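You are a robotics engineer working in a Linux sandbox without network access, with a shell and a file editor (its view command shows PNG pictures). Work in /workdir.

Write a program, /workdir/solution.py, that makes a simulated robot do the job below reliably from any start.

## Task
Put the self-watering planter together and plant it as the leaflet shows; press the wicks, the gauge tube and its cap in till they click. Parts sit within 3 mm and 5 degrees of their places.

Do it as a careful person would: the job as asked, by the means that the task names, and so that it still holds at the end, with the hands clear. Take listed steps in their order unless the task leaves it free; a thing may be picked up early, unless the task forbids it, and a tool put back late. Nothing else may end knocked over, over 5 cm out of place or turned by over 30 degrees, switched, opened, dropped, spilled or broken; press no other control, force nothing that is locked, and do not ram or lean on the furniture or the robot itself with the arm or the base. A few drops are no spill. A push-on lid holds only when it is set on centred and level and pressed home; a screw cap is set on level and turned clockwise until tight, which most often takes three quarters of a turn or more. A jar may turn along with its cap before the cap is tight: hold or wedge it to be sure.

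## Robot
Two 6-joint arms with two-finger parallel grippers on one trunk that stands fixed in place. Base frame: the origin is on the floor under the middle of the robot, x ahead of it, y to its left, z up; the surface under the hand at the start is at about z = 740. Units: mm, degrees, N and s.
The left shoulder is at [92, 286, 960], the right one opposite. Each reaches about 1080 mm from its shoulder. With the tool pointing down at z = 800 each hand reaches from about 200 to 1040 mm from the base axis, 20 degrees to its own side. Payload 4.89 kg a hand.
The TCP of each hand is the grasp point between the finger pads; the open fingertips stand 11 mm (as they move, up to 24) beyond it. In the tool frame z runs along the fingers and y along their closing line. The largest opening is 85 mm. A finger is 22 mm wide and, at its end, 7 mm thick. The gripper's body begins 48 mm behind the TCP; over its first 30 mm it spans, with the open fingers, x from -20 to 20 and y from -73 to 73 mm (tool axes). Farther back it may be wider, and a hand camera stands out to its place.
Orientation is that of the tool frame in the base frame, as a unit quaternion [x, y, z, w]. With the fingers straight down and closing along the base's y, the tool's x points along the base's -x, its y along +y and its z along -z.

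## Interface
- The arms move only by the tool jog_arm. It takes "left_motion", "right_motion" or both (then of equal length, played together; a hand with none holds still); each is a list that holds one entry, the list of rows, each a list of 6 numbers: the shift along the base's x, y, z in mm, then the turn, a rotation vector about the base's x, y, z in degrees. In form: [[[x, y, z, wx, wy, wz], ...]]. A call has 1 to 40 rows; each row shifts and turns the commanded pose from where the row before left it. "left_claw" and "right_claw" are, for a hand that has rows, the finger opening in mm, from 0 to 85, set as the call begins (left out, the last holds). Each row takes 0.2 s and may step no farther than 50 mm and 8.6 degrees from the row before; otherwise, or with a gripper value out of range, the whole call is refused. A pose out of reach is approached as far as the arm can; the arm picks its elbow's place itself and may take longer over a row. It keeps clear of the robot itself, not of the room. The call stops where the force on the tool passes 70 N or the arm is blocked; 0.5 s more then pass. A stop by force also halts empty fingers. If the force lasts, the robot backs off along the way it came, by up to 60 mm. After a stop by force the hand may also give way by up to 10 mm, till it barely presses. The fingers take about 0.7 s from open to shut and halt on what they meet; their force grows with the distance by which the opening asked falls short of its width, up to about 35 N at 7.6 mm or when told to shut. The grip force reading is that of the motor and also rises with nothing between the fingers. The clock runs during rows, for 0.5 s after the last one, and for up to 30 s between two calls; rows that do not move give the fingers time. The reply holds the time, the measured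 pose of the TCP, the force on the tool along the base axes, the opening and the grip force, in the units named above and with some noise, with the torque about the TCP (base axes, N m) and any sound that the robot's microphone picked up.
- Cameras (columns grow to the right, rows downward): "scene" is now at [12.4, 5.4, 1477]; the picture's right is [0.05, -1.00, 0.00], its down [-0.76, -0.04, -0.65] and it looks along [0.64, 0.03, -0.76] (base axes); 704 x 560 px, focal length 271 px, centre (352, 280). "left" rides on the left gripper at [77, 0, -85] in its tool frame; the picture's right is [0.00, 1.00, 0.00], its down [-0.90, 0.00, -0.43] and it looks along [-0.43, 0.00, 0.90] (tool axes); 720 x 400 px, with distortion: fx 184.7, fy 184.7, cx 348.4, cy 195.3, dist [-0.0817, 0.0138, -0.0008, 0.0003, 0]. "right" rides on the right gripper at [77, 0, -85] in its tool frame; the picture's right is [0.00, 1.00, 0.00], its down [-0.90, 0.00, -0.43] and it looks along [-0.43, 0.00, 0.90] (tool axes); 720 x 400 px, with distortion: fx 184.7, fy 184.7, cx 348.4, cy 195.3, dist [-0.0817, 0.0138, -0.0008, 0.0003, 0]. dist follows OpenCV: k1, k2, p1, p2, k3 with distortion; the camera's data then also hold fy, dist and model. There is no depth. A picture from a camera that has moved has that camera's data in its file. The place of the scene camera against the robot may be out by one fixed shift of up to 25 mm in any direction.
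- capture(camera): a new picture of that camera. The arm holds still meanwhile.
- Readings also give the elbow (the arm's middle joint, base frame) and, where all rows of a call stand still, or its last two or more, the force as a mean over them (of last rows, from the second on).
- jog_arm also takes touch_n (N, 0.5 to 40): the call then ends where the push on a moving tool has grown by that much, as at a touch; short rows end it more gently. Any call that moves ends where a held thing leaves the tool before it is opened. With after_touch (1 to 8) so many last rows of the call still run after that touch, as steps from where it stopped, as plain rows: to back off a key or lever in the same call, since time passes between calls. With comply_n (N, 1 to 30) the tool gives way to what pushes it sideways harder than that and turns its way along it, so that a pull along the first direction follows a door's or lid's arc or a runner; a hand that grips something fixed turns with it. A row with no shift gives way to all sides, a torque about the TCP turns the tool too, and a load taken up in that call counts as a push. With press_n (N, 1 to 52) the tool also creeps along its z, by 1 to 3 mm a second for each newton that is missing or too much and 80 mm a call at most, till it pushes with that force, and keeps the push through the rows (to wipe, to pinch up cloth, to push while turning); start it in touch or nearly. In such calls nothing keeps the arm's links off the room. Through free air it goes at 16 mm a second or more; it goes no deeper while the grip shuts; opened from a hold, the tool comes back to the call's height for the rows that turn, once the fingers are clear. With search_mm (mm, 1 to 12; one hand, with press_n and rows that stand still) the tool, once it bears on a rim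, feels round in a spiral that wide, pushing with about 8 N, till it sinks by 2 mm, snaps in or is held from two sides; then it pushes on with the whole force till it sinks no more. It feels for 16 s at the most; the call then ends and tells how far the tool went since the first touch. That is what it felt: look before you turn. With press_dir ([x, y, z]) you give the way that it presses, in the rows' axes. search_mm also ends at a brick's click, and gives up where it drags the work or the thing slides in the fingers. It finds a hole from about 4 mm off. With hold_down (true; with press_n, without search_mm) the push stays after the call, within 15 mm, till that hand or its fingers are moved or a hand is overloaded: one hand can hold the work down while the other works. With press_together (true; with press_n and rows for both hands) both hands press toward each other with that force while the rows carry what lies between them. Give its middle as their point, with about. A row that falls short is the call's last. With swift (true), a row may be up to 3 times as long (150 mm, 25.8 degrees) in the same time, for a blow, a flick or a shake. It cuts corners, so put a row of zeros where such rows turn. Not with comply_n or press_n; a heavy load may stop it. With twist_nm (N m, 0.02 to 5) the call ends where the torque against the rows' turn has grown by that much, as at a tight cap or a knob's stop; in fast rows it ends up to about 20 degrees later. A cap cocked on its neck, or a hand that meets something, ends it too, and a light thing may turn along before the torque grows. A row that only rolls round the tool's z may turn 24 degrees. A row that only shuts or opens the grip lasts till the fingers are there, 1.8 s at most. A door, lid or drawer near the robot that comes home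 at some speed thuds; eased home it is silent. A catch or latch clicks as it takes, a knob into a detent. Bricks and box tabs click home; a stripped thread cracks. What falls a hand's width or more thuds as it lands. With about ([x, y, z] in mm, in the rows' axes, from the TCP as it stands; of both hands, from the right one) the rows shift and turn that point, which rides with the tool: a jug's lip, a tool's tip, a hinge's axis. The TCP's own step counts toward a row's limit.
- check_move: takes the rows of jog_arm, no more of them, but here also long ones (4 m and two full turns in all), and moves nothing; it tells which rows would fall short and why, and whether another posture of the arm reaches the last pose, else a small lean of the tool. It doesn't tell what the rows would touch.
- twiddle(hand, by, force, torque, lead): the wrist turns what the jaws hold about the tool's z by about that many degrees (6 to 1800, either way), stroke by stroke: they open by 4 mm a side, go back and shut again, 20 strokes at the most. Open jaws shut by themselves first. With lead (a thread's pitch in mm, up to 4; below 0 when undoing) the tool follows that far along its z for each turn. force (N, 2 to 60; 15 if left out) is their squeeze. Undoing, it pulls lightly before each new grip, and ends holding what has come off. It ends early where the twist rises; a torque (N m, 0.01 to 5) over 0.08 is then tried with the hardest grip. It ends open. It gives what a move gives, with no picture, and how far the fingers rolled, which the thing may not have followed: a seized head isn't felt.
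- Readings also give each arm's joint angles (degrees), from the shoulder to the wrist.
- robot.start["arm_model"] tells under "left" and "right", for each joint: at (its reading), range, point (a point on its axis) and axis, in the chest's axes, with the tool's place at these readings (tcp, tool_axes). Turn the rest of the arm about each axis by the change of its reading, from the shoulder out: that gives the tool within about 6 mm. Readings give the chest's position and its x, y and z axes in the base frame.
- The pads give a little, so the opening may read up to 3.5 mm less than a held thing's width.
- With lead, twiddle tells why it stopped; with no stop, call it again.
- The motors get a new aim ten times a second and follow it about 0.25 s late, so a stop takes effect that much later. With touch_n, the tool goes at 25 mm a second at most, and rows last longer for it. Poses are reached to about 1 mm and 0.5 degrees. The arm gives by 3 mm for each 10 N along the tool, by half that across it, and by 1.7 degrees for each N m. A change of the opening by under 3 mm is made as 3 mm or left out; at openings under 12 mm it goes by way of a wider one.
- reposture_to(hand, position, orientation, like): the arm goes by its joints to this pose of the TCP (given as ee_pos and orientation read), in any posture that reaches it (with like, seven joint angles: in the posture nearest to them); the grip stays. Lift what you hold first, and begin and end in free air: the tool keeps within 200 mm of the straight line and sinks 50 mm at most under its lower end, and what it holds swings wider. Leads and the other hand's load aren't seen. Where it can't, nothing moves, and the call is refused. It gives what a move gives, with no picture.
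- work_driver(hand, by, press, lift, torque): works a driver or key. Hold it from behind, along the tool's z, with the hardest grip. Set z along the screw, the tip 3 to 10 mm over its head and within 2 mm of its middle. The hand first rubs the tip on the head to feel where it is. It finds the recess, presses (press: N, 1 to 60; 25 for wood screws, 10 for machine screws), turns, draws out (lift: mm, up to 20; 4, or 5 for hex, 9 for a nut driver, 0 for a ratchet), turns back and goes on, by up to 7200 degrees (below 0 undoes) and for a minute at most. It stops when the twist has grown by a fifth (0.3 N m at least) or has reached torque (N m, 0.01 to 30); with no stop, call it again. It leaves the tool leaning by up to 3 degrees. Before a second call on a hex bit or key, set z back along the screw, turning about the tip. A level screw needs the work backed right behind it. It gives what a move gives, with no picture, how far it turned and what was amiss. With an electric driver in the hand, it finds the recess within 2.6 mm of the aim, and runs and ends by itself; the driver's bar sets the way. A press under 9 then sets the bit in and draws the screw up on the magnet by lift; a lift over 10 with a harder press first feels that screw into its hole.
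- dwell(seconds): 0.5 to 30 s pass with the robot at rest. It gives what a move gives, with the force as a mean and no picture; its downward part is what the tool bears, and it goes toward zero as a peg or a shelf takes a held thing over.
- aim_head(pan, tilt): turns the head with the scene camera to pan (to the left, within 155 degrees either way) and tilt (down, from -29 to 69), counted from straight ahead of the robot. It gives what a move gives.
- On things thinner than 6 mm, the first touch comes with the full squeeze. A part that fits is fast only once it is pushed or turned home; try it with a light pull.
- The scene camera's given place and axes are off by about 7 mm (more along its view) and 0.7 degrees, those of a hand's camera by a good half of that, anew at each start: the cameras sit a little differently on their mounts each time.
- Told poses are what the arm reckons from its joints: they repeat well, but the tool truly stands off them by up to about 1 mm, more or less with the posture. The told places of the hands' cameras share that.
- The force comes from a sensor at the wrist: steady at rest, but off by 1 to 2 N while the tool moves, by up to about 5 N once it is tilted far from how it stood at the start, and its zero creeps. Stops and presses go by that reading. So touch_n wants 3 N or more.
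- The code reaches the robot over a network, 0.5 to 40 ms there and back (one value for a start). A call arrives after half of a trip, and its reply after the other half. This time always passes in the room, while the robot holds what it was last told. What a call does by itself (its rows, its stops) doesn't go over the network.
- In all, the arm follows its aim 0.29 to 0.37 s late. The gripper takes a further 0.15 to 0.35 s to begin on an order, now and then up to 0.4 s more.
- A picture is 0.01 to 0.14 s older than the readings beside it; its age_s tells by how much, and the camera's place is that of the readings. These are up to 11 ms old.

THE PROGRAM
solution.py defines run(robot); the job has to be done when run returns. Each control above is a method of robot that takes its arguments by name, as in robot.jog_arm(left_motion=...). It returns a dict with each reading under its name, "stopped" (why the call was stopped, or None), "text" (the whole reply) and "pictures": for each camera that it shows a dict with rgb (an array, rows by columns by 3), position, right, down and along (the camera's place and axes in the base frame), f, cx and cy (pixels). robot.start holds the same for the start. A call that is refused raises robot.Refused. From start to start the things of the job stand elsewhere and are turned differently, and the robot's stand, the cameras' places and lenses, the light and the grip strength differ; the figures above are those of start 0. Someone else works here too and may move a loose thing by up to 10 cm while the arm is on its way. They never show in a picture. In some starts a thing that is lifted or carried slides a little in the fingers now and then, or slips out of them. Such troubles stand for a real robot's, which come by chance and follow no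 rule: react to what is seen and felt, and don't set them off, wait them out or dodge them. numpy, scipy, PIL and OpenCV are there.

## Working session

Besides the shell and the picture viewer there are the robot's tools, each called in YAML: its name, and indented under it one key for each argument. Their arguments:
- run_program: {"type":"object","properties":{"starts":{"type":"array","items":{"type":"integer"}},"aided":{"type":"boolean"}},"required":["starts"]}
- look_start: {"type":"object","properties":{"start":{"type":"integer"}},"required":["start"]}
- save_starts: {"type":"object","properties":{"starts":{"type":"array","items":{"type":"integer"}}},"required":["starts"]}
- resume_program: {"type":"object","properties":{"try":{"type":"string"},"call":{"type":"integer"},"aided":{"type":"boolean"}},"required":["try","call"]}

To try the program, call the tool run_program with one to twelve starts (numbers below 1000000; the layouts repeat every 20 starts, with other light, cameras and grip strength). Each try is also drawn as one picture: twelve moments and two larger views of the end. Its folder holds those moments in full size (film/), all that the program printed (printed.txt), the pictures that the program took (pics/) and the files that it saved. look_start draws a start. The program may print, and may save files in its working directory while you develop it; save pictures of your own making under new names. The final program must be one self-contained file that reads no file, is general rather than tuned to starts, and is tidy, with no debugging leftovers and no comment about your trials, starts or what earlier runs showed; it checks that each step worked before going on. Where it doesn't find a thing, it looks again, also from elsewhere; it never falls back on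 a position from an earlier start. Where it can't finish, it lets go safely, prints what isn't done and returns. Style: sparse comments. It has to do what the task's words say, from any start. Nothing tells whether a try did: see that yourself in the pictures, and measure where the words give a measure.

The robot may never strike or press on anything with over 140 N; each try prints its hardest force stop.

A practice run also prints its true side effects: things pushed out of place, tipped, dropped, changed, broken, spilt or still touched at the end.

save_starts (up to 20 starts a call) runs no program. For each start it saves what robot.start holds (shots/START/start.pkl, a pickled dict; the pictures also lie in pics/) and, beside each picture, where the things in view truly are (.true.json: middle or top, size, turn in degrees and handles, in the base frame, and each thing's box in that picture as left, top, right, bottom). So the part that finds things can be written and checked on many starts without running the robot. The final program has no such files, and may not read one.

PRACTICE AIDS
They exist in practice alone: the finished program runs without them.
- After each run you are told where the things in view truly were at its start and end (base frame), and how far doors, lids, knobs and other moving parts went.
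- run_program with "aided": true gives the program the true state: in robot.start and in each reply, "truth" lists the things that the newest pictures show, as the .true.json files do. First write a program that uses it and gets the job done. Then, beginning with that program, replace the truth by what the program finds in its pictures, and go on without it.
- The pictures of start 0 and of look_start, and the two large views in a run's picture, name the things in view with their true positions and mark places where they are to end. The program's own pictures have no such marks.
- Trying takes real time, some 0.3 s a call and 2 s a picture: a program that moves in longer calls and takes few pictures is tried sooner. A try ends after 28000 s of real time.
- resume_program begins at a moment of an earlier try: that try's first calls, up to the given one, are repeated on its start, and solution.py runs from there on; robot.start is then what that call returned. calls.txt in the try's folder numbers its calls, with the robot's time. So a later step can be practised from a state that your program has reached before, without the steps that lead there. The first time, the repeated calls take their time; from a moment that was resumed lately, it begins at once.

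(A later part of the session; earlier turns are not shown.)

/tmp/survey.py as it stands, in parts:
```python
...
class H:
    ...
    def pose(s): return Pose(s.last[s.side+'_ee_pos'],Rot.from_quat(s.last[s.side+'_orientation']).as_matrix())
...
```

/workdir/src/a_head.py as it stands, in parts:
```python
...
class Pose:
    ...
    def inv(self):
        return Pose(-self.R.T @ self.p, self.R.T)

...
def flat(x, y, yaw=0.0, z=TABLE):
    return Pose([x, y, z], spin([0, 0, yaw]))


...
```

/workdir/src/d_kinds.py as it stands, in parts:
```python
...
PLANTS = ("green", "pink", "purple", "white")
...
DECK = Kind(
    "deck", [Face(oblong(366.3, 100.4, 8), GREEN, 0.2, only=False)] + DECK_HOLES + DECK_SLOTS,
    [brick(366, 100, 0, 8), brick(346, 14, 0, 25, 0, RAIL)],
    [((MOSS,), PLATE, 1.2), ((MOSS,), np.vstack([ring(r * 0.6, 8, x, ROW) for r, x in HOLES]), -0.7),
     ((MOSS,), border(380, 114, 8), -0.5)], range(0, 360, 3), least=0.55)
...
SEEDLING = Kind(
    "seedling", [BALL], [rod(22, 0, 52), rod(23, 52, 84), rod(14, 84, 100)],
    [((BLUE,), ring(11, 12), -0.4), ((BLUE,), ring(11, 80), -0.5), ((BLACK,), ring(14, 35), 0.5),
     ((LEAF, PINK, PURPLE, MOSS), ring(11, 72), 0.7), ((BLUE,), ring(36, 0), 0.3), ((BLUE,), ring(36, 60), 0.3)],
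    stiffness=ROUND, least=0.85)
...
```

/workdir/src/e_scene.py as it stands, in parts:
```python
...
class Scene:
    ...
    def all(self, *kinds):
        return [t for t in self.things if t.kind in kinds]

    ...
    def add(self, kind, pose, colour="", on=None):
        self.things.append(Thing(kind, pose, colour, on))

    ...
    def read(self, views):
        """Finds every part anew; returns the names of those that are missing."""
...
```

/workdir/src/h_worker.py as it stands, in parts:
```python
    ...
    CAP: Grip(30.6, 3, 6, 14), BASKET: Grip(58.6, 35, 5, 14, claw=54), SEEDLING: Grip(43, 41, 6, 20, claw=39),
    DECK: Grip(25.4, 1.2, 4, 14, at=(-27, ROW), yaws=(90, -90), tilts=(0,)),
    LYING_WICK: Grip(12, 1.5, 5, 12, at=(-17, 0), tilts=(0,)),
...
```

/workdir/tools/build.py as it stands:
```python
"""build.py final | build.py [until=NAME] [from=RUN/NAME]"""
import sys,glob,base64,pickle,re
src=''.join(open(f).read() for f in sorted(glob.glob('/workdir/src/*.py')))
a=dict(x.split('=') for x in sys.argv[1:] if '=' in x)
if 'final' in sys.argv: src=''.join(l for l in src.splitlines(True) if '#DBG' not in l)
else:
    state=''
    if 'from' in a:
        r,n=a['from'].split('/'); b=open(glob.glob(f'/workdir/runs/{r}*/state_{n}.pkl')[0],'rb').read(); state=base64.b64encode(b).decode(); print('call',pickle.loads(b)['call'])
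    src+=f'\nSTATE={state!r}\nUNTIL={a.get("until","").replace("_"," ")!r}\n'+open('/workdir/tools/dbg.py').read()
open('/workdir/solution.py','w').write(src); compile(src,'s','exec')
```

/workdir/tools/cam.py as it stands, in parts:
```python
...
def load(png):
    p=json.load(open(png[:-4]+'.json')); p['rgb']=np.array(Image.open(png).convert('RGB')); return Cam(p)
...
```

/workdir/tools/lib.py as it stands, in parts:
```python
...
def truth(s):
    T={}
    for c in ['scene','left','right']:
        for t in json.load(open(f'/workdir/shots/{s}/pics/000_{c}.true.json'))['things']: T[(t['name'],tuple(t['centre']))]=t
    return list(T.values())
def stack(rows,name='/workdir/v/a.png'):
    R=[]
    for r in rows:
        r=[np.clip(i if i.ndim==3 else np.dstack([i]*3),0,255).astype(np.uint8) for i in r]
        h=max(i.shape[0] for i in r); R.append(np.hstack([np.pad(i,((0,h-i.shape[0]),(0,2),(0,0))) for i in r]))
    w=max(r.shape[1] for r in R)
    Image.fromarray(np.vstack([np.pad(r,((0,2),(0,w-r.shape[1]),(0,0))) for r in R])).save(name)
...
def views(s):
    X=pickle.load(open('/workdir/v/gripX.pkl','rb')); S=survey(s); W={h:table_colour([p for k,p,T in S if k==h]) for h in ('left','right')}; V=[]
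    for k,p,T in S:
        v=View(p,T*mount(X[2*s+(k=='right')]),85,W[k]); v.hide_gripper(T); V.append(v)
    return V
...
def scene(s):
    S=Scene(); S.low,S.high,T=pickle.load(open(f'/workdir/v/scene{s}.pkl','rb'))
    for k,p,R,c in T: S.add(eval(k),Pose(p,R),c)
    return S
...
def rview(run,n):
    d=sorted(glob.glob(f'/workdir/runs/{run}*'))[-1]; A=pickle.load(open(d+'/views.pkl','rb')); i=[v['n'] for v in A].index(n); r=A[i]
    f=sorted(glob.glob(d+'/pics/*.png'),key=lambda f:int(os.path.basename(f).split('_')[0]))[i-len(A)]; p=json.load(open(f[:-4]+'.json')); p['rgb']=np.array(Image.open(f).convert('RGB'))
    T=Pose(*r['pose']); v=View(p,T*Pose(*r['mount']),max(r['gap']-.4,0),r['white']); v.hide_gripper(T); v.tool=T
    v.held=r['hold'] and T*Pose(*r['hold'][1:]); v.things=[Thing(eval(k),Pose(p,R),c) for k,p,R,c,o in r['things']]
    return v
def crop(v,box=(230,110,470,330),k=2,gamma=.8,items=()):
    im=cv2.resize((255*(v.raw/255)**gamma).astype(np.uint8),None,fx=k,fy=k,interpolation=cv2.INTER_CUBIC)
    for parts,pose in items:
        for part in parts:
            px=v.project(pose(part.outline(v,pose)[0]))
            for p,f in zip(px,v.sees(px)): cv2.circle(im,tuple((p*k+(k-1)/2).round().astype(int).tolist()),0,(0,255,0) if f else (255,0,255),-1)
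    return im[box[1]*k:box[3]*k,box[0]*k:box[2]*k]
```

resume_program:
  try: "011_start13"
  call: 65

```text
start 13: the program ran to its end; ended at 481 s after 192 calls; force stops 0; side effects: none; picture: runs/012_start13/film.png
truly, at the start (base frame, mm): stoneware trough middle [645.0, 20.0, 777.0], turned -90.0 degrees; planter deck middle [779.0, -5.0, 752.0], turned -88.0 degrees; gauge float middle [775.0, 345.0, 799.0], turned 180.0 degrees; mesh basket middle [522.0, -76.0, 762.0], turned -11.0 degrees; green shamrock seedling middle [1009.0, -320.0, 790.0], turned 101.0 degrees; green plant label middle [771.0, -377.0, 769.0], turned -75.0 degrees; mesh basket middle [520.0, 288.0, 762.0], turned -131.0 degrees; pink cyclamen seedling middle [504.0, -200.0, 792.0], turned 60.0 degrees; pink plant label middle [813.0, -366.0, 769.0], turned -75.0 degrees; mesh basket middle [534.0, 186.0, 762.0], turned -149.0 degrees; purple shamrock seedling middle [408.0, -80.0, 790.0], turned -140.0 degrees; purple plant label middle [792.0, -288.0, 769.0], turned -75.0 degrees; mesh basket middle [614.0, 400.0, 762.0], turned -48.0 degrees; white cyclamen seedling middle [517.0, -324.0, 792.0], turned -77.0 degrees; white plant label middle [750.0, -300.0, 769.0], turned -75.0 degrees; clay wick middle [621.0, 322.0, 746.0], turned 101.0 degrees
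truly, at the end (base frame, mm): stoneware trough middle [645.0, 20.0, 777.0], turned -90.0 degrees; planter deck middle [778.0, -6.0, 752.0], turned -88.0 degrees; gauge float middle [775.0, 345.0, 799.0], turned 180.0 degrees; mesh basket middle [522.0, -76.0, 762.0], turned -11.0 degrees; green shamrock seedling middle [1009.0, -320.0, 790.0], turned 101.0 degrees; green plant label middle [771.0, -377.0, 769.0], turned -75.0 degrees; mesh basket middle [520.0, 288.0, 762.0], turned -131.0 degrees; pink cyclamen seedling middle [504.0, -200.0, 792.0], turned 60.0 degrees; pink plant label middle [813.0, -366.0, 769.0], turned -75.0 degrees; mesh basket middle [534.0, 186.0, 762.0], turned -149.0 degrees; purple shamrock seedling middle [408.0, -80.0, 790.0], turned -140.0 degrees; purple plant label middle [792.0, -288.0, 769.0], turned -75.0 degrees; mesh basket middle [614.0, 400.0, 762.0], turned -48.0 degrees; white cyclamen seedling middle [517.0, -324.0, 792.0], turned -77.0 degrees; white plant label middle [750.0, -300.0, 769.0], turned -75.0 degrees; clay wick middle [657.0, 158.0, 767.0], turned 15.0 degrees
Stopped: could not take the deck. Not done: deck, tube, float, cap
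```

```bash
cd /workdir; tools/lg 012 | sed 's/stopped in row.*as was asked.*/touch/'; cat runs/012*/printed.txt
```

```text
65 == wick 2
67   see wick q 0.49 by [-0.1 0.8 0] -0.20
67   taper 0.55 45.00 [np.float64(0.54), np.float64(0.52)]
67 take wick [701.3 353.5 740] left score 8.66 yaw [0 0 0] -55.60
69   see wick q 0.98 by [-0.5 -0.2 0] 0.76
71   see wick q 0.88 by [0.3 0.8 0] -1.16
73   gap 11.90 force [-0.4 0.2 0.4] off [0 -0.4 0]
77   held wick q 0.81 [0.1 0.4 -0.5] [0 -1.5 0] gap 11.50
80   meet 0.92 [-1.3 0 0.5]
82   meet 0.88 [-0.1 -0.1 -0.7]
84   gap 11.90 [-2.6 -2 0.8]
88 bring wick score 13.66 [0.5 0 0] -0.14
90   held wick q 0.73 [-0.7 -0.3 -0.7] [0 -2.1 0] gap 11.90
90   see trough q 0.79 by [-0.5 -0.8 0] -0.08
92   held wick q 0.92 [0.2 -0.3 -0.1] [0 -0.9 0] gap 11.90
92   see trough q 0.81 by [0.1 -0.1 0] -0.03
94   over [-0.5 -0.2 16.5] [0 0.4 -0.1] [-0.6 -0.1 0.6]
95    ! touch
95   lower True [0.4 0.4 1.3] [-1.2 -0.4 5.6]
96   press 4.24 [-0.7 -0.2 4.5]
97   press 4.14 [-1.5 -0.6 8.5]
98   press 4.04 [-3 -1.8 12.6]
99    ! None heard: snap
99   press 2.94 [-4.7 -2.7 15.2]
104 == wick 3
107   see wick q 0.93 by [0.1 -0.2 0] 1.99
107   taper 0.22 45.00 [np.float64(0.17), np.float64(0.28)]
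109   see wick q 0.92 by [-0.2 0.1 0] 0.16
109   taper 0.47 45.00 [np.float64(0.15), np.float64(0.27)]
109 take wick [620.9 322.1 740] left score 13.10 yaw [0 0 0] -78.88
111   see wick q 0.92 by [0.4 0.3 0] -0.76
113   see wick q 0.46 by [-0.9 -0.5 0] 1.00
115   gap 11.90 force [-0.1 -0.4 0.5] off [0.3 0.3 0.3]
119   held wick q 0.78 [0.6 -0.4 0.2] [0 -0.6 0] gap 11.90
122   meet 0.89 [-2 0 0.8]
124   meet 0.93 [0.3 0 -0.6]
126   gap 11.90 [-3.6 -2 0.7]
130 bring wick score 13.35 [0.2 0 0] -0.18
132   held wick q 0.96 [-0.4 -0.7 -0.6] [0 -2.3 0] gap 11.90
132   see trough q 0.83 by [-0.1 -0.5 0] 0.11
134   held wick q 0.96 [-0.3 -0.4 -0.1] [0 0.3 0] gap 11.90
134   see trough q 0.80 by [0 0.7 0] -0.03
136   over [0.1 0.3 15.6] [0 0 0.4] [-0.4 -0.1 0.1]
137    ! touch
137   lower True [0.3 0.4 1.4] [-0.7 0.2 1.1]
138   press 4.32 [-1.3 0.1 4.7]
139   press 4.22 [-2.4 1.5 8.7]
140   press 4.12 [-3.7 -1.1 13.2]
141    ! None heard: snap
141   press 3.12 [-4.7 0.7 15.4]
146 == wick 4
146 take wick [610.4 252.3 740] left score 11.55 yaw [0 0 0] 61.09
149   see wick q 0.98 by [0.2 0.1 0] -0.07
151   see wick q 0.92 by [0 0.4 0] 0.41
153   gap 11.90 force [-0.5 -0.2 0.3] off [-0.2 -0.2 0]
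167 found again wick [469.8 65.3 740] [469.9 65.4 739.9]
169   see wick q 0.92 by [0.3 -0.1 0] 0.07
169   taper 0.19 45.00 [np.float64(0.14), np.float64(0.27)]
171   see wick q 0.90 by [-0.5 0 0] -0.65
171   taper 0.55 45.00 [np.float64(0.16), np.float64(0.32)]
171 take wick [469.6 65.2 740] left score 13.96 yaw [0 0 0] -30.74
173   see wick q 0.94 by [0.4 -0.1 0] -0.83
175   see wick q 0.85 by [0 0 0] 0.34
177   gap 11.90 force [-0.5 -0.3 0.3] off [-0.3 0.3 0.6]
181   held wick q 0.82 [0.8 -0.4 0.5] [0 -0.7 0] gap 11.90
184   meet 0.92 [-1.4 0.2 0.6]
186   meet 0.86 [0.2 -0.1 -0.4]
188   gap 11.90 [-5 -2.3 1.5]
192 bring wick score 12.27 [0.5 0.1 0] 0.16
194   held wick q 0.69 [-0.8 -0.7 -0.5] [0 -0.5 0] gap 11.90
194   see trough q 0.73 by [0.4 0.9 0] -0.00
196   held wick q 0.96 [0.1 -0.8 -0.2] [0 -1.6 0] gap 11.90
196   see trough q 0.74 by [-0.2 -0.2 0] 0.05
198   over [0.1 -0.3 16.6] [-0.2 0 0.1] [-0.8 0.5 0.2]
199    ! touch
199   lower True [0.4 -0.4 1.6] [-0.3 0.1 0.5]
200   press 4.46 [-0.7 -0.1 4.1]
201   press 4.36 [-2.2 -0.6 8.6]
202   press 4.26 [-3.3 -1.4 12.9]
203    ! None heard: snap
203   press 3.56 [-5 -2.2 15.5]
208 == deck
208 take deck [778.6 -5.3 740] left score 13.71 yaw [0 0 0] 2.24
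211   see deck q 0.65 by [0.1 0.3 0] 0.08
213   see deck q 0.62 by [0.1 -0.1 0] -0.08
215   gap 19.90 force [-0.8 0.3 0.7] off [0.6 -0.2 0.3]
217 take deck [778.8 -5.1 740] left score 13.71 yaw [0 0 0] 2.24
219   see deck q 0.65 by [-0.6 0.1 0] 0.01
221   see deck q 0.67 by [0.2 -0.3 0] -0.01
223   gap 19.90 force [-0.5 0 0.5] off [0.2 -0.4 -0.3]
225 take deck [778.4 -5.4 740] left score 13.71 yaw [0 0 0] 2.24
227   see deck q 0.64 by [0 -0.1 0] -0.00
229   see deck q 0.64 by [0.1 -0.1 0] 0.05
231   gap 19.90 force [-0.7 0.1 1] off [-0.4 -0.4 0]
233 take deck [778.5 -5.6 740] left score 13.71 yaw [0 0 0] 2.30
235   see deck q 0.63 by [-0.2 -0.3 0] -0.27
237   see deck q 0.70 by [-0.1 0 0] -0.01
239   gap 19.90 force [-0.5 0.1 1.1] off [0 0.1 0.1]
241 take deck [778.3 -5.9 740] left score 13.71 yaw [0 0 0] 2.02
243   see deck q 0.66 by [-0.3 0.2 0] -0.26
245   see deck q 0.66 by [0.1 -0.2 0] -0.01
247   gap 19.90 force [-0.3 0.2 0.8] off [0 0.2 -0.3]
249 take deck [778.1 -5.9 740] left score 13.71 yaw [0 0 0] 1.75
251   see deck q 0.62 by [-0.1 0.6 0] -0.10
253   see deck q 0.66 by [0.2 0 0] 0.00
255   gap 19.90 force [-0.3 0.2 0.7] off [0.2 -0.1 0.5]
257 == end
Stopped: could not take the deck. Not done: deck, tube, float, cap
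```

```bash
cd /workdir; export OMP_NUM_THREADS=1 OPENBLAS_NUM_THREADS=1; sed -i 's/DECK: Grip(25.4, 1.2, 4, 14,/DECK: Grip(20.6, 1.2, 4, 18,/' src/h_worker.py; sed -i 's/for _ in range(6):\n            score/for _ in range(3):/' src/h_worker.py
cat > tools/lg <<'EOF'
#!/bin/bash
# lg RUNPREFIX [all] : print the log
d=$(ls -d /workdir/runs/$1* | tail -1); if [ "$2" = all ]; then cat $d/log.txt; else grep -v '^[0-9]* ~' $d/log.txt; fi | sed 's/-0\.0\b/0/g; s/\.0\b//g; s/; the commanded pose is now the measured one//; s/(the readings are from after the stop)//; s/stopped in row.*as far along as the tool got/touch/; s/np.float64//g; s/  */ /g' | grep -v '! touch$' | cut -c1-210
cat $d/printed.txt
EOF
python tools/build.py from=012/deck
```

```text
call 208
```

resume_program:
  try: "012_start13"
  call: 208

```text
start 13: the program ran to its end; ended at 1064 s after 317 calls; force stops 0; side effects: sw label0 is still touched; picture: runs/013_start13/film.png
truly, at the start (base frame, mm): stoneware trough middle [645.0, 20.0, 777.0], turned -90.0 degrees; planter deck middle [779.0, -5.0, 752.0], turned -88.0 degrees; gauge float middle [775.0, 345.0, 799.0], turned 180.0 degrees; mesh basket middle [522.0, -76.0, 762.0], turned -11.0 degrees; green shamrock seedling middle [1009.0, -320.0, 790.0], turned 101.0 degrees; green plant label middle [771.0, -377.0, 769.0], turned -75.0 degrees; mesh basket middle [520.0, 288.0, 762.0], turned -131.0 degrees; pink cyclamen seedling middle [504.0, -200.0, 792.0], turned 60.0 degrees; pink plant label middle [813.0, -366.0, 769.0], turned -75.0 degrees; mesh basket middle [534.0, 186.0, 762.0], turned -149.0 degrees; purple shamrock seedling middle [408.0, -80.0, 790.0], turned -140.0 degrees; purple plant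 label middle [792.0, -288.0, 769.0], turned -75.0 degrees; mesh basket middle [614.0, 400.0, 762.0], turned -48.0 degrees; white cyclamen seedling middle [517.0, -324.0, 792.0], turned -77.0 degrees; white plant label middle [750.0, -300.0, 769.0], turned -75.0 degrees; clay wick middle [621.0, 322.0, 746.0], turned 101.0 degrees
truly, at the end (base frame, mm): stoneware trough middle [645.0, 20.0, 777.0], turned -90.0 degrees; planter deck middle [645.0, 19.0, 818.0], turned -90.0 degrees; gauge float middle [657.0, -130.0, 802.0], turned 150.0 degrees; mesh basket middle [657.0, 8.0, 805.0], turned 5.0 degrees; green shamrock seedling middle [655.0, 156.0, 837.0], turned 132.0 degrees; green plant label middle [606.0, 156.0, 855.0], turned -90.0 degrees; mesh basket middle [656.0, -66.0, 805.0], turned -176.0 degrees; pink cyclamen seedling middle [656.0, 85.0, 840.0], turned -92.0 degrees; pink plant label middle [813.0, -366.0, 769.0], turned -75.0 degrees; mesh basket middle [656.0, 84.0, 805.0], turned -180.0 degrees; purple shamrock seedling middle [660.0, 4.0, 838.0], turned -126.0 degrees; purple plant label middle [792.0, -288.0, 769.0], turned -75.0 degrees; mesh basket middle [656.0, 157.0, 805.0], turned -67.0 degrees; white cyclamen seedling middle [656.0, -68.0, 839.0], turned -31.0 degrees; white plant label middle [750.0, -300.0, 769.0], turned -75.0 degrees; clay wick middle [657.0, 10.0, 769.0], turned -2.0 degrees
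Stopped: the green label does not go in. Not done: green label, pink label, purple label, white label
```

```bash
cd /workdir; tools/lg 013 | head -120
```

```text
208 == deck
208 take deck [778.6 -5.3 740] left score 13.71 yaw [0 0 0] 2.24
211 see deck q 0.59 by [0.1 0.5 0] 0.08
213 see deck q 0.68 by [-0.1 0 0] -0.09
215 gap 19.90 force [-0.8 0.2 0.6] off [-0.8 -0.3 -0.1]
217 bring deck score 13.77 [-0.1 -0.1 0] -0.15
219 held deck q 0.66 [0.2 0.4 0.3] [0.1 -0.1 -0.2] gap 19.90
219 see trough q 0.36 by [0 0 0] 0.04
221 held deck q 0.52 [0 0 -0.1] [0 0 0] gap 19.90
221 see trough q 0.32 by [-0.1 0.3 0] 0.00
223 over [0.1 -0.2 13.5] [0.1 0 -0.1] [-0.7 0 -2.5]
224 lower False [0.2 -0.2 0.1] [-1 0.1 -1.1]
228 == tube
228 take gauge tube [775.1 405.1 745] left score 13.94 yaw [0 0 0] 15.00
230 see parts rack q 0.91 by [0.3 -0.2 0] 0.06
232 see parts rack q 0.81 by [-0.3 0 0] -0.11
234 gap 22.80 force [-0.2 0.3 0.8] off [-0.5 0.4 -0.1]
236 bring gauge tube score 13.96 [-0.1 -0.2 0] -29.89
238 held gauge tube q 0.00 [0 0 0] [0 0 0] gap 22.80
238 see trough q 0.81 by [0.1 0.1 0] -0.01
240 held gauge tube q 0.00 [0 0 0] [0 0 0] gap 22.80
240 see trough q 0.80 by [0 0.1 0] -0.00
242 over [0 0.4 72.7] [0.1 0.1 -0.3] [-0.2 -0.2 0.4]
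244 lower True [-0.3 -0.1 3.3] [-0.3 0.3 1.3]
245 press 6.20 [-0.8 0.4 4.5]
246 press 6.20 [-1.1 0.7 8.2]
247 press 6.10 [-1.5 0.1 11.5]
248 press 6.10 [-1.5 1.1 15.2]
249 press 6.00 [-1.9 0.6 18.4]
250 press 6.00 [-1.4 0.6 21.9]
251 ! None heard: snap
251 press 5.00 [-3.5 1.4 24.1]
256 == float
256 take float [775.1 344.9 745] left score 12.05 yaw [0 0 0] 0.00
258 see parts rack q 0.85 by [0.2 -0.1 0] -0.06
260 see parts rack q 0.67 by [0.1 -0.1 0] 0.09
262 gap 11.90 force [-0.3 0.1 0.6] off [-0.7 -0.4 0.1]
264 bring float score 11.84 [0.4 -0.1 0] -30.03
266 held float q 0.73 [0 0.1 0] [0 -0.1 0] gap 11.90
266 see trough q 0.83 by [-0.1 -0.8 0] -0.02
268 held float q 0.68 [0 0.1 0] [0 -0.1 0] gap 11.90
268 see trough q 0.84 by [-0.1 1 0] -0.02
270 over [0.2 0.8 101.3] [0 -0.1 0] [-0.4 0.1 0.4]
273 lower False [-0.1 0.1 -1.8] [-0.3 0.7 1.2]
277 == cap
277 take cap [775.4 284.7 759.3] left score 7.26 yaw [0 0 0] 0.00
279 see parts rack q 0.78 by [0.2 0.5 0] 0.08
281 see parts rack q 0.78 by [-0.1 -0.1 0] -0.01
283 gap 29.70 force [-0.3 0.4 0.7] off [0 -0.5 -0.1]
285 bring cap score 7.74 [0.1 0.1 0] -30.42
287 held cap q 0.24 [0.4 -0.1 0.2] [0 0.3 0] gap 29.70
287 see trough q 0.83 by [0.1 0 0] -0.05
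289 held cap q 0.33 [0 0.1 -0.3] [0 0.3 0] gap 29.70
289 see trough q 0.73 by [0.1 -0.4 0] -0.01
291 over [0.1 -0.2 17.2] [-0.1 -0.1 -0.1] [-0.2 0.2 0.5]
292 lower True [0.2 -0.1 2.5] [0 0.2 1.2]
293 press 5.43 [-0.4 0.6 4.5]
294 press 5.43 [-0.7 1 8.2]
295 press 5.33 [-0.5 1.6 11.9]
296 press 5.33 [-0.2 2.2 15.2]
297 press 5.13 [-0.8 2.7 18.9]
298 press 5.13 [-1.7 3.4 22.7]
299 press 5.03 [-2.6 4 26.3]
300 ! None heard: snap
300 press 3.93 [-3.2 5 28.4]
305 == basket 1
305 take basket [613.4 399.9 740] left score 12.57 yaw [0 0 0] 15.00
307 see basket q 0.96 by [-0.3 -0.1 0] 0.00
309 see basket q 0.88 by [0.2 -0.1 0] 0.00
311 gap 58.80 force [-0.1 0.4 0.4] off [-0.5 0 -0.5]
313 bring basket score 13.15 [-0.2 -0.3 0] 0.06
315 held basket q 0.92 [0.1 -0.1 -0.3] [0 0.6 0] gap 58.40
315 see deck q 0.65 by [0.5 0.2 0] 0.04
317 held basket q 0.68 [0 0 0] [0 0 0] gap 58.40
317 see deck q 0.62 by [-0.2 0.2 0] 0.03
319 over [0.4 -0.1 37.9] [0.4 -0.3 -0.2] [-0.2 0.4 0.6]
320 lower True [0.4 -0.2 1.7] [0.3 0.4 1.5]
324 == basket 2
324 take basket [534.6 185.8 740] left score 8.63 yaw [0 0 0] -15.00
326 see basket q 0.64 by [-0.6 0.9 0] -0.00
328 see basket q 0.74 by [0.4 0.1 0] 0.00
330 gap 57.00 force [-0.3 0.7 0.8] off [0.2 0.1 0.3]
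332 bring basket score 8.55 [0.1 -0.1 0] -45.06
334 held basket q 0.88 [-0.4 0.1 -0.8] [0 0.1 0] gap 57.00
334 see deck q 0.70 by [-0.9 0.3 0] -0.12
336 held basket q 0.82 [0.1 0 -0.1] [0 0.3 0] gap 57.00
336 see deck q 0.58 by [-0.2 0.6 0] -0.01
338 over [-0.3 -0.2 38.3] [-0.2 -0.1 -0.1] [0.2 0.4 0.5]
339 lower True [-0.6 0 2.3] [0 0.3 1.7]
343 == basket 3
343 take basket [522.4 -75.5 740] right score 8.86 yaw [0 0 0] 30.00
346 see basket q 0.97 by [-0.7 -0.4 0] 0.00
348 see basket q 0.82 by [-0.1 0 0] -0.00
350 gap 58.10 force [-0.3 0.1 0.4] off [0.4 -0.1 -0.2]
352 bring basket score 8.51 [0 0.4 0] 45.02
354 held basket q 0.86 [-0.1 -0.1 -0.3] [0 0 0] gap 58.10
354 see deck q 0.67 by [0.6 -2.1 0] 0.08
356 held basket q 0.71 [0 0 -0.1] [0 0.2 0] gap 58.10
356 see deck q 0.58 by [-0.1 -0.3 0] 0.05
358 over [-0.3 -0.1 38.4] [0 0 0] [0.4 0.3 0.2]
359 lower True [0.2 0.3 1.5] [0 0.5 0.3]
363 == basket 4
363 take basket [520.4 287.4 740] left score 8.75 yaw [0 0 0] 0.00
366 see basket q 0.92 by [-0.4 0.3 0] -0.00
368 see basket q 0.90 by [0.2 0.2 0] 0.00
370 gap 57.70 force [0 0.3 0.7] off [-0.8 0.6 -0.1]
372 bring basket score 9.76 [-0.5 0 0] -44.89
374 held basket q 0.67 [-0.1 0.3 -0.1] [0 -0.1 0] gap 57.70
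374 see deck q 0.56 by [0.5 0.4 0] -0.55
376 held basket q 0.73 [0 0.1 -0.1] [0 0.2 0] gap 57.70
376 see deck q 0.52 by [-0.1 -0.1 0] -0.06
378 over [-0.1 -0.5 37.6] [-0.1 0.3 -0.1] [-0.1 0.4 0.5]
379 lower True [0.8 0.1 1.4] [-0.5 0.3 0.9]
383 == green seedling
383 take green seedling [1010.1 -320.7 740] right score 7.28 yaw [0 -12 0] 0.00
386 see green seedling q 0.72 by [1 0 0] -0.00
388 see green seedling q 0.63 by [-0.5 0.2 0] -0.00
390 gap 40.90 force [0.2 0.3 0.6] off [-0.3 -0.5 -0.9]
392 bring green seedling score 11.14 [6.2 -10.3 0] 30.00
394 held green seedling q 0.49 [0.8 -0.3 0.2] [0 1.1 0] gap 40.90
```

```bash
cd /workdir; tools/lg 013 | tail -n +121 | grep -v "see \|take" | cut -c1-100 | head -48
```

```text
396 held green seedling q 0.40 [0.3 -0.1 0] [0 0.2 0] gap 40.90
398 over [0.8 0.4 43.6] [0.2 -0.2 0] [0.1 -0.1 -0.3]
400 lower True [0.7 0.7 1.8] [0.3 0 -0.4]
404 == pink seedling
410 gap 42.00 force [-0.3 -0.2 1.7] off [0 0 0.6]
412 bring pink seedling score -1.12 [0.3 0 0] -134.94
414 held pink seedling q 0.12 [0.3 0.2 0.1] [0 0.4 0] gap 42.00
416 held pink seedling q 0.01 [0.1 0 0] [0 0.1 0] gap 41.60
418 over [-0.2 0.8 44.1] [0.1 0.2 -0.2] [-0.5 -0.6 -0.5]
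420 lower True [-0.2 1.1 1.7] [-0.3 -0.1 1]
424 == purple seedling
430 gap 42.30 force [0.4 -0.1 0.9] off [-0.7 -0.2 -0.2]
432 bring purple seedling score 10.45 [0.4 0 0] 45.13
434 held purple seedling q 0.41 [1.5 0.8 0.8] [0 2.2 0] gap 42.30
436 held purple seedling q 0.14 [0.5 -0.6 0.3] [0 0.7 0] gap 41.60
438 over [0 -0.6 44] [-0.2 0.2 0] [0.1 -0.4 -0.3]
440 lower True [-0.7 0.4 1.8] [0.7 0 0.8]
444 == white seedling
450 gap 42.30 force [-0.1 0.1 2] off [-0.6 0.4 0.3]
452 bring white seedling score 9.92 [0.1 0.2 0] 44.89
454 held white seedling q 0.33 [1.9 1 0.4] [0 2.3 0] gap 42.30
456 held white seedling q 0.29 [0.6 -0.2 0.2] [0 0.6 0] gap 42.00
458 over [0.3 -0.1 44.4] [-0.1 -0.2 0] [0.3 -0.2 -0.3]
460 lower True [0.7 0.1 1.6] [0.3 0.3 0.5]
464 == green label
470 gap 3.80 force [0.4 -0.1 0.7] off [-0.1 -0.1 0.8]
472 bring green label score 8.41 [-0.2 -0.4 0] 90.28
474 held green label q 0.16 [0 0.1 0] [0 -0.1 0] gap 3.80
476 held green label q 0.09 [0 0.1 0] [0 0 0] gap 3.80
478 over [-0.1 0 19.7] [-0.2 0.2 -0.2] [0.6 0.2 0.2]
479 lower True [0 0.1 5.3] [0.2 -0.4 0.9]
481 over [1.5 -0.3 20.2] [-0.2 -0.3 -0.2] [0 0.1 -0.4]
482 lower True [1.6 -0.2 19.4] [-0.3 0.2 0.5]
484 over [0.3 1 19.8] [0.3 0.2 0.3] [0.4 -0.1 0.1]
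485 lower True [0.3 0.5 15.5] [0.2 -0.2 -0.3]
487 over [-0.1 0.4 19.5] [-0.1 -0.4 -0.2] [0.2 0.2 -0.4]
488 lower True [-0.5 0.7 5.3] [0.2 0.4 1.1]
490 over [-1.3 0 19.7] [0.1 -0.1 0.1] [0.2 0.1 -0.7]
491 lower True [-1.2 0 5.4] [0.4 0.7 1.1]
493 over [-0.9 -0.2 19.5] [0.1 -0.1 0.1] [0.1 0.4 -0.5]
494 lower True [-0.7 -0.1 5.5] [0.7 0.4 0.8]
496 over [0.2 -1.2 20.3] [0.1 0.4 0.1] [0 0.1 -0.1]
497 lower True [0.3 -0.9 15.3] [0.4 -0.1 -0.2]
499 over [2.3 0.4 20.6] [0.2 -0.1 0.1] [-0.1 0.2 -0.3]
500 lower True [2.2 0.3 19.3] [-0.1 0.4 0.7]
502 over [1.6 1.3 20.1] [0.1 0.4 -0.4] [0.1 -0.3 0.1]
503 lower True [1.3 0.8 15.6] [0.6 0.1 -0.1]
505 over [0.8 1.7 20.2] [0.1 -0.1 0.1] [0.1 0.1 -0.2]
```

View /workdir/runs/013_start13/film.png

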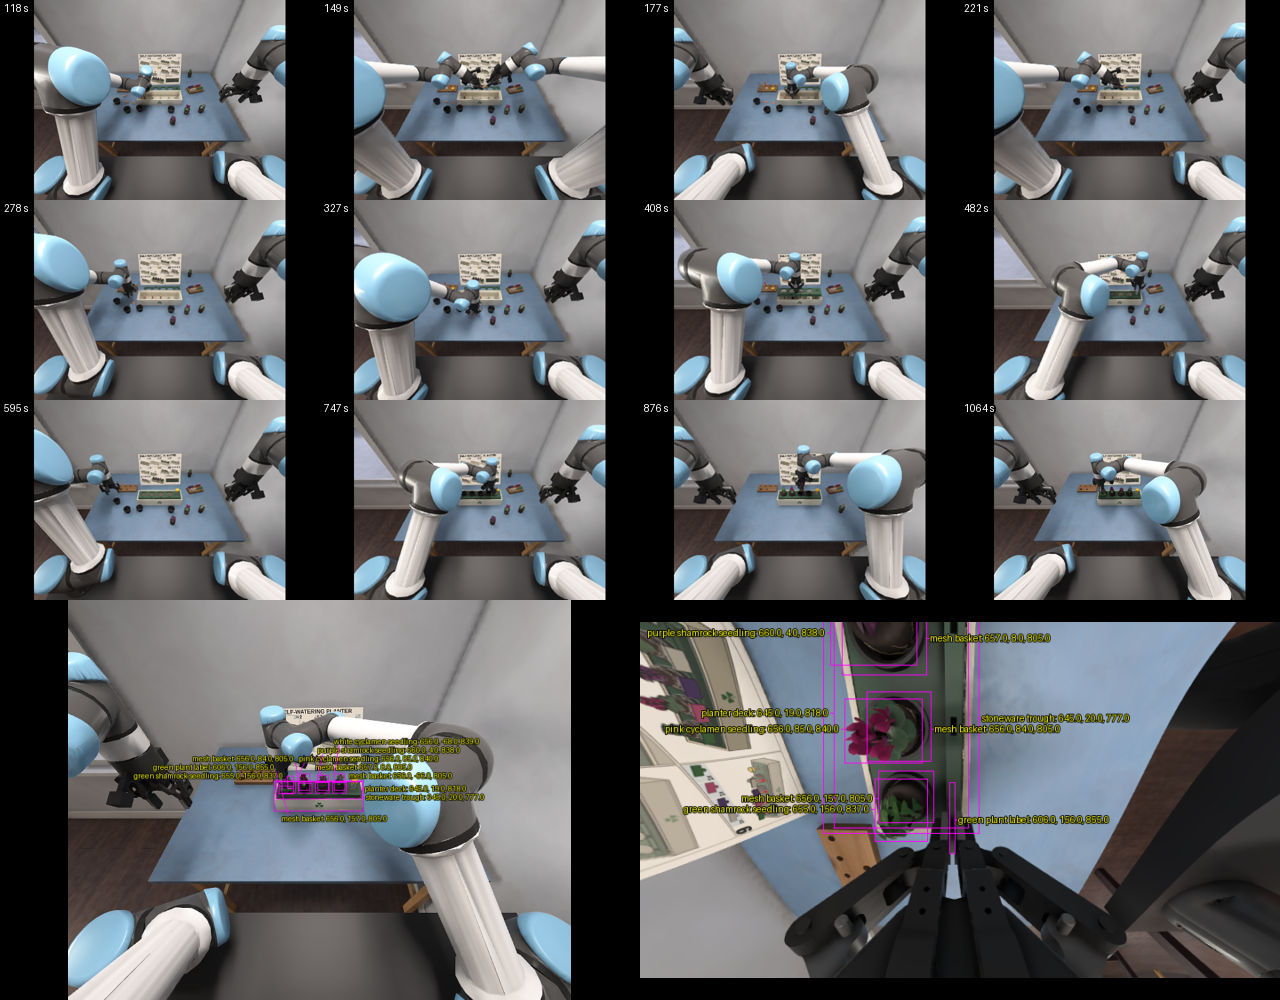

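```bash
cd /workdir; export OMP_NUM_THREADS=1 OPENBLAS_NUM_THREADS=1; cat > /tmp/a.py <<'EOF'
exec(open('/workdir/tools/lib.py').read())
seen=set()
for t in truth(13):
    if t['name'] not in seen and ('seed' in t['name'] or 'wick' in t['name'] or 'float' in t['name']): print(t); seen.add(t['name'])
D={c:[] for c in PLANTS}
for s in range(20):
    S=scene(s)
    for t in S.all(SEEDLING):
        for q in truth(s):
            if q['name'].startswith(t.colour) and 'seed' in q['name']:
                D[t.colour].append(np.r_[flat(*t.pose.p[:2],q['yaw']).inv()(q['centre']),q['size']])
for c in D: print(c,len(D[c]),np.median(D[c],0),np.std(D[c],0))
EOF
python /tmp/a.py; tools/lg 013 | grep "seedling" | grep "take\|see" | cut -c1-80
```

```text
{'name': 'gauge float', 'centre': [775.0, 345.0, 799.0], 'size': [15.0, 15.0, 108.0], 'yaw': 180.0, 'tilt': 0, 'foot_top_z': [745.0, 853.0], 'box': [516, 228, 551, 256]}
{'name': 'green shamrock seedling', 'centre': [1009.0, -320.0, 790.0], 'size': [43.0, 43.0, 100.0], 'yaw': 101.0, 'tilt': 0, 'foot_top_z': [740.0, 840.0], 'box': [291, 282, 307, 313]}
{'name': 'pink cyclamen seedling', 'centre': [504.0, -200.0, 792.0], 'size': [47.0, 45.0, 104.0], 'yaw': 60.0, 'tilt': 0, 'foot_top_z': [740.0, 844.0], 'box': [313, 120, 337, 146]}
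{'name': 'purple shamrock seedling', 'centre': [408.0, -80.0, 790.0], 'size': [43.0, 46.0, 100.0], 'yaw': -140.0, 'tilt': 0, 'foot_top_z': [740.0, 840.0], 'box': [377, 61, 405, 92]}
{'name': 'white cyclamen seedling', 'centre': [517.0, -324.0, 792.0], 'size': [47.0, 44.0, 104.0], 'yaw': -77.0, 'tilt': 0, 'foot_top_z': [740.0, 844.0], 'box': [246, 130, 283, 154]}
{'name': 'clay wick', 'centre': [621.0, 322.0, 746.0], 'size': [12.0, 12.0, 38.0], 'yaw': 101.0, 'tilt': 90, 'foot_top_z': [740.0, 752.0], 'box': [522, 177, 538, 183]}
green 20 [  0.32  -0.21  50.    43.    43.   100.  ] [0.64 0.67 0.   0.   0.   0.  ]
pink 20 [  0.94  -0.96  52.    47.    45.   104.  ] [0.48 0.63 0.   0.   0.   0.  ]
purple 20 [  0.04   1.42  50.    43.    46.   100.  ] [0.57 0.54 0.   0.   0.   0.  ]
white 20 [  0.73  -0.7   52.    47.    44.   104.  ] [0.7  0.54 0.   0.   0.   0.  ]
383 == green seedling
383 take green seedling [1010.1 -320.7 740] right score 7.28 yaw [0 -12 0] 0.00
386 see green seedling q 0.72 by [1 0 0] -0.00
388 see green seedling q 0.63 by [-0.5 0.2 0] -0.00
392 bring green seedling score 11.14 [6.2 -10.3 0] 30.00
394 held green seedling q 0.49 [0.8 -0.3 0.2] [0 1.1 0] gap 40.90
396 held green seedling q 0.40 [0.3 -0.1 0] [0 0.2 0] gap 40.90
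404 == pink seedling
404 take pink seedling [503.4 -200.9 740] right score 6.54 yaw [0 0 0] 15.00
406 see pink seedling q 0.49 by [1.3 0.6 0] -0.00
408 see pink seedling q 0.45 by [0.2 0.4 0] -0.00
412 bring pink seedling score -1.12 [0.3 0 0] -134.94
414 held pink seedling q 0.12 [0.3 0.2 0.1] [0 0.4 0] gap 42.00
416 held pink seedling q 0.01 [0.1 0 0] [0 0.1 0] gap 41.60
424 == purple seedling
424 take purple seedling [408 -79.5 740] right score 10.46 yaw [0 0 0] 30.00
426 see purple seedling q 0.73 by [0.7 0.7 0] -0.00
428 see purple seedling q 0.63 by [0 0.2 0] 0.00
432 bring purple seedling score 10.45 [0.4 0 0] 45.13
434 held purple seedling q 0.41 [1.5 0.8 0.8] [0 2.2 0] gap 42.30
436 held purple seedling q 0.14 [0.5 -0.6 0.3] [0 0.7 0] gap 41.60
444 == white seedling
444 take white seedling [517.5 -323.4 740] right score 10.38 yaw [0 0 0] 0.00
446 see white seedling q 0.63 by [1 0.7 0] 0.00
448 see white seedling q 0.66 by [-0.1 -0.3 0] 0.00
452 bring white seedling score 9.92 [0.1 0.2 0] 44.89
454 held white seedling q 0.33 [1.9 1 0.4] [0 2.3 0] gap 42.30
456 held white seedling q 0.29 [0.6 -0.2 0.2] [0 0.6 0] gap 42.00
```

```bash
cd /workdir; export OMP_NUM_THREADS=1 OPENBLAS_NUM_THREADS=1; grep -A9 "^479 .*lower" runs/013*/log.txt | cut -c1-130; cat > /tmp/a.py <<'EOF'
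exec(open('/workdir/tools/lib.py').read())
def c(n,held=True):
    v=rview('013',n); k=[t for t in v.things if t.kind in (DECK,)]
    return crop(v,(250,110,450,310),2)
stack([[c(n) for n in ns] for ns in ((240,255,268,289),(317,396,416,476))])
EOF
python /tmp/a.py
```

```text
479   lower True [-0.0 0.1 5.3] [0.2 -0.4 0.9]
480 ~ r [604.9 157.0 892.2] err [6.9 7.3 0.3] [0.3 -0.7 1.0] F [0.2 0.0 -0.9] gap 3.80 t 974.10
481 ~ r [606.1 157.1 890.0] err [7.2 7.2 0.4] [0.2 -1.0 0.8] F [0.0 0.1 -0.4] gap 3.80 t 975.50
481   over [1.5 -0.3 20.2] [-0.2 -0.3 -0.2] [0.0 0.1 -0.4]
482    ! stopped in row 5 (right hand): the force on the tool changed by as much as was asked; the commanded pose now lies on the 
482 ~ r [606.0 157.2 889.2] err [7.4 7.2 21.3] [0.0 -1.4 0.6] F [-0.3 0.2 0.5] gap 3.80 t 977.00
482   lower True [1.6 -0.2 19.4] [-0.3 0.2 0.5]
483 ~ r [605.7 157.8 891.5] err [6.8 7.9 -0.4] [0.0 -1.3 0.5] F [0.0 -0.3 -0.5] gap 3.80 t 978.10
484 ~ r [605.3 157.9 889.6] err [6.8 7.8 -0.6] [0.3 -1.1 0.8] F [0.4 -0.1 0.1] gap 3.80 t 979.40
484   over [0.3 1.0 19.8] [0.3 0.2 0.3] [0.4 -0.1 0.1]Traceback (most recent call last):
  File "/tmp/a.py", line 5, in <module>
    stack([[c(n) for n in ns] for ns in ((240,255,268,289),(317,396,416,476))])
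            ~^^^
  File "/tmp/a.py", line 3, in c
    v=rview('013',n); k=[t for t in v.things if t.kind in (DECK,)]
  File "<string>", line 106, in rview
ValueError: 255 is not in list
```

View /workdir/v/a.png

```text
The path /workdir/v/a.png does not exist. Please provide a valid path.
```

```bash
cd /workdir; grep "~ r\|!" runs/013*/log.txt | awk '$1>=383 && $1<=480' | sed 's/stopped in.*/touch/' | awk '{ if ($2=="!") print $1,"touch"; else print $1,$8,$9,$10,$11,$12,$13}' | tr '\n' ';' | sed 's/-0\.0/0/g;s/\.0\b//g' | cut -c1-2600
```

```text
385 [3.6 7 0.4] [-0.7 -0.1 0.5];387 [3.5 6.4 0.3] [-0.5 -0.1 0.5];389 [3.7 5.9 1.1] [-0.3 -0.2 0.5];390 [3.7 5.9 1.3] [-0.3 -0.2 0.5];391 [3.4 5.6 1.4] [-0.3 -0.2 0.5];392 [4 5.6 1.3] [-0.3 -0.2 0.5];393 [4.6 4.8 1] [-0.1 -0.3 0.6];395 [5.2 5.2 1.9] [-0.6 -0.1 1];397 [4.5 4.7 1.9] [-0.5 -0.3 1];398 [5.1 4.9 1.4] [-0.3 -0.5 0.9];399 [5.1 5.3 6.5] [-0.1 -0.7 0.9];400 touch;400 [5.6 5.5 4.7] [-0.1 -0.7 0.9];401 [5.5 5.5 -0.1] [-0.1 -0.7 0.9];402 [5.4 5.3 0.1] [-0.1 -0.7 0.9];403 [5.4 5.2 0.6] [-0.1 -0.7 0.9];405 [4.9 4.9 0.8] [-0.1 -0.2 0.9];407 [5.3 5.5 1.1] [-0.2 -0.5 0.9];409 [5.2 5.4 0.1] [-0.3 -0.3 1];410 [5.2 5.5 0.5] [-0.4 -0.3 1];411 [5.9 5.2 -0.4] [-0.3 -0.3 1];412 [5.3 5.3 0] [-0.3 -0.3 1];413 [5.6 5.8 -1.1] [0.1 0.6 1];415 [6 5.4 -0.6] [0.1 0.3 0.8];417 [5.7 5.2 -0.7] [0.2 0.3 1];418 [5.8 6 -0.6] [0.3 0.5 0.9];419 [6 6.7 4.8] [0.4 0.7 0.7];420 touch;420 [5.9 7 2.6] [0.4 0.7 0.7];421 [6.1 6 0] [0.4 0.7 0.7];422 [6 6.1 0.2] [0.4 0.7 0.7];423 [5.9 5.9 0.1] [0.4 0.7 0.7];425 [5.6 7.5 0.1] [-0.2 -0.6 0.6];427 [5.9 7.8 0.5] [-0.4 -0.7 0.7];429 [6.5 8 0.1] [-0.6 -0.8 0.9];430 [6.6 8 0.7] [0 -0.8 0.9];431 [6.4 8.1 0.2] [-0.1 -0.9 0.9];432 [6.1 8.1 -0.3] [-0.1 -0.9 0.9];433 [6.2 8.4 -0.1] [-0.1 -0.6 0.9];435 [6.1 7.8 0.1] [0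 -0.8 0.9];437 [6.3 7.6 0.1] [0.2 -0.9 0.8];438 [6.5 7.3 0.1] [-0.1 -0.7 0.8];439 [6.1 7.9 5.4] [-0.2 -0.5 0.9];440 touch;440 [6.1 7.9 3.3] [-0.2 -0.4 0.7];441 [6.1 7.9 0] [-0.2 -0.4 0.7];442 [6.3 8.1 0.1] [-0.2 -0.4 0.7];443 [6.5 7.8 0.1] [-0.2 -0.4 0.7];445 [6 7.6 0.3] [-0.3 -0.1 0.7];447 [6.4 7.3 0.4] [-0.8 -0.2 0.9];449 [6.7 7.7 0] [-0.7 -0.3 1.1];450 [7 7.7 0.1] [-0.6 -0.1 0.8];451 [6.5 7.8 -0.5] [-0.7 0 0.8];452 [6.3 7.6 -0.3] [-0.7 0 0.8];453 [5.4 7.7 -1.2] [-0.5 -0.5 0.8];455 [5.9 7.6 -0.2] [-0.4 -0.7 0.9];457 [5.8 7.5 -0.1] [-0.5 -0.4 0.8];458 [5.9 7.5 0.3] [-0.5 -0.7 0.8];459 [5.7 7.1 6.3] [-0.6 -0.9 0.8];460 touch;460 [6.4 7.6 3.4] [-0.5 -0.8 0.8];461 [6.3 7.6 0] [-0.5 -0.8 0.8];462 [6 7.6 0.3] [-0.5 -0.8 0.8];463 [6.2 7.6 0.2] [-0.5 -0.8 0.8];465 [6.4 7.8 0.5] [0.5 -0.7 0.8];467 [6.8 8.1 0.9] [0.5 -0.8 0.7];469 [6.8 8.3 0.1] [0.6 -1.2 0.8];470 [6.8 8.3 0.1] [0.6 -1.2 0.8];471 [6.5 8.2 0.4] [0.6 -1.2 0.8];472 [6.8 8.1 0.8] [0.6 -0.7 0.8];473 [6.4 7.1 0.2] [0.4 -0.9 0.9];475 [6.6 7.1 0.2] [0.3 -1.2 1.1];477 [6.8 7.4 0.2] [0.2 -1 0.9];478 [6.9 7.6 -0.1] [0 -0.9 0.7];479 touch;479 [6.9 7.3 6.6] [0.4 -0.7 0.8];480 [6.9 7.3 0.3] [0.3 -0.7 1];
```

```bash
cd /workdir; export OMP_NUM_THREADS=1 OPENBLAS_NUM_THREADS=1; cat > /tmp/a.py <<'EOF'
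exec(open('/workdir/tools/lib.py').read())
print([(t['name'],t['size']) for t in truth(13) if 'deck' in t['name'] or 'green plant' in t['name']])
def c(n,held=True):
    v=rview('013',n)
    return crop(v,(260,120,440,310),2)
A=[v['n'] for v in pickle.load(open('/workdir/runs/013_start13/views.pkl','rb'))]; print(A[:24])
stack([[c(n) for n in ns] for ns in ((240,256,268,289),(317,396,416,476))])
EOF
python /tmp/a.py
```

```text
[('planter deck', [366.0, 100.0, 25.0]), ('green plant label', [56.0, 4.0, 44.0])]
[211, 213, 219, 221, 228, 230, 232, 238, 240, 256, 258, 260, 266, 268, 277, 279, 281, 287, 289, 305, 307, 309, 315, 317]
```

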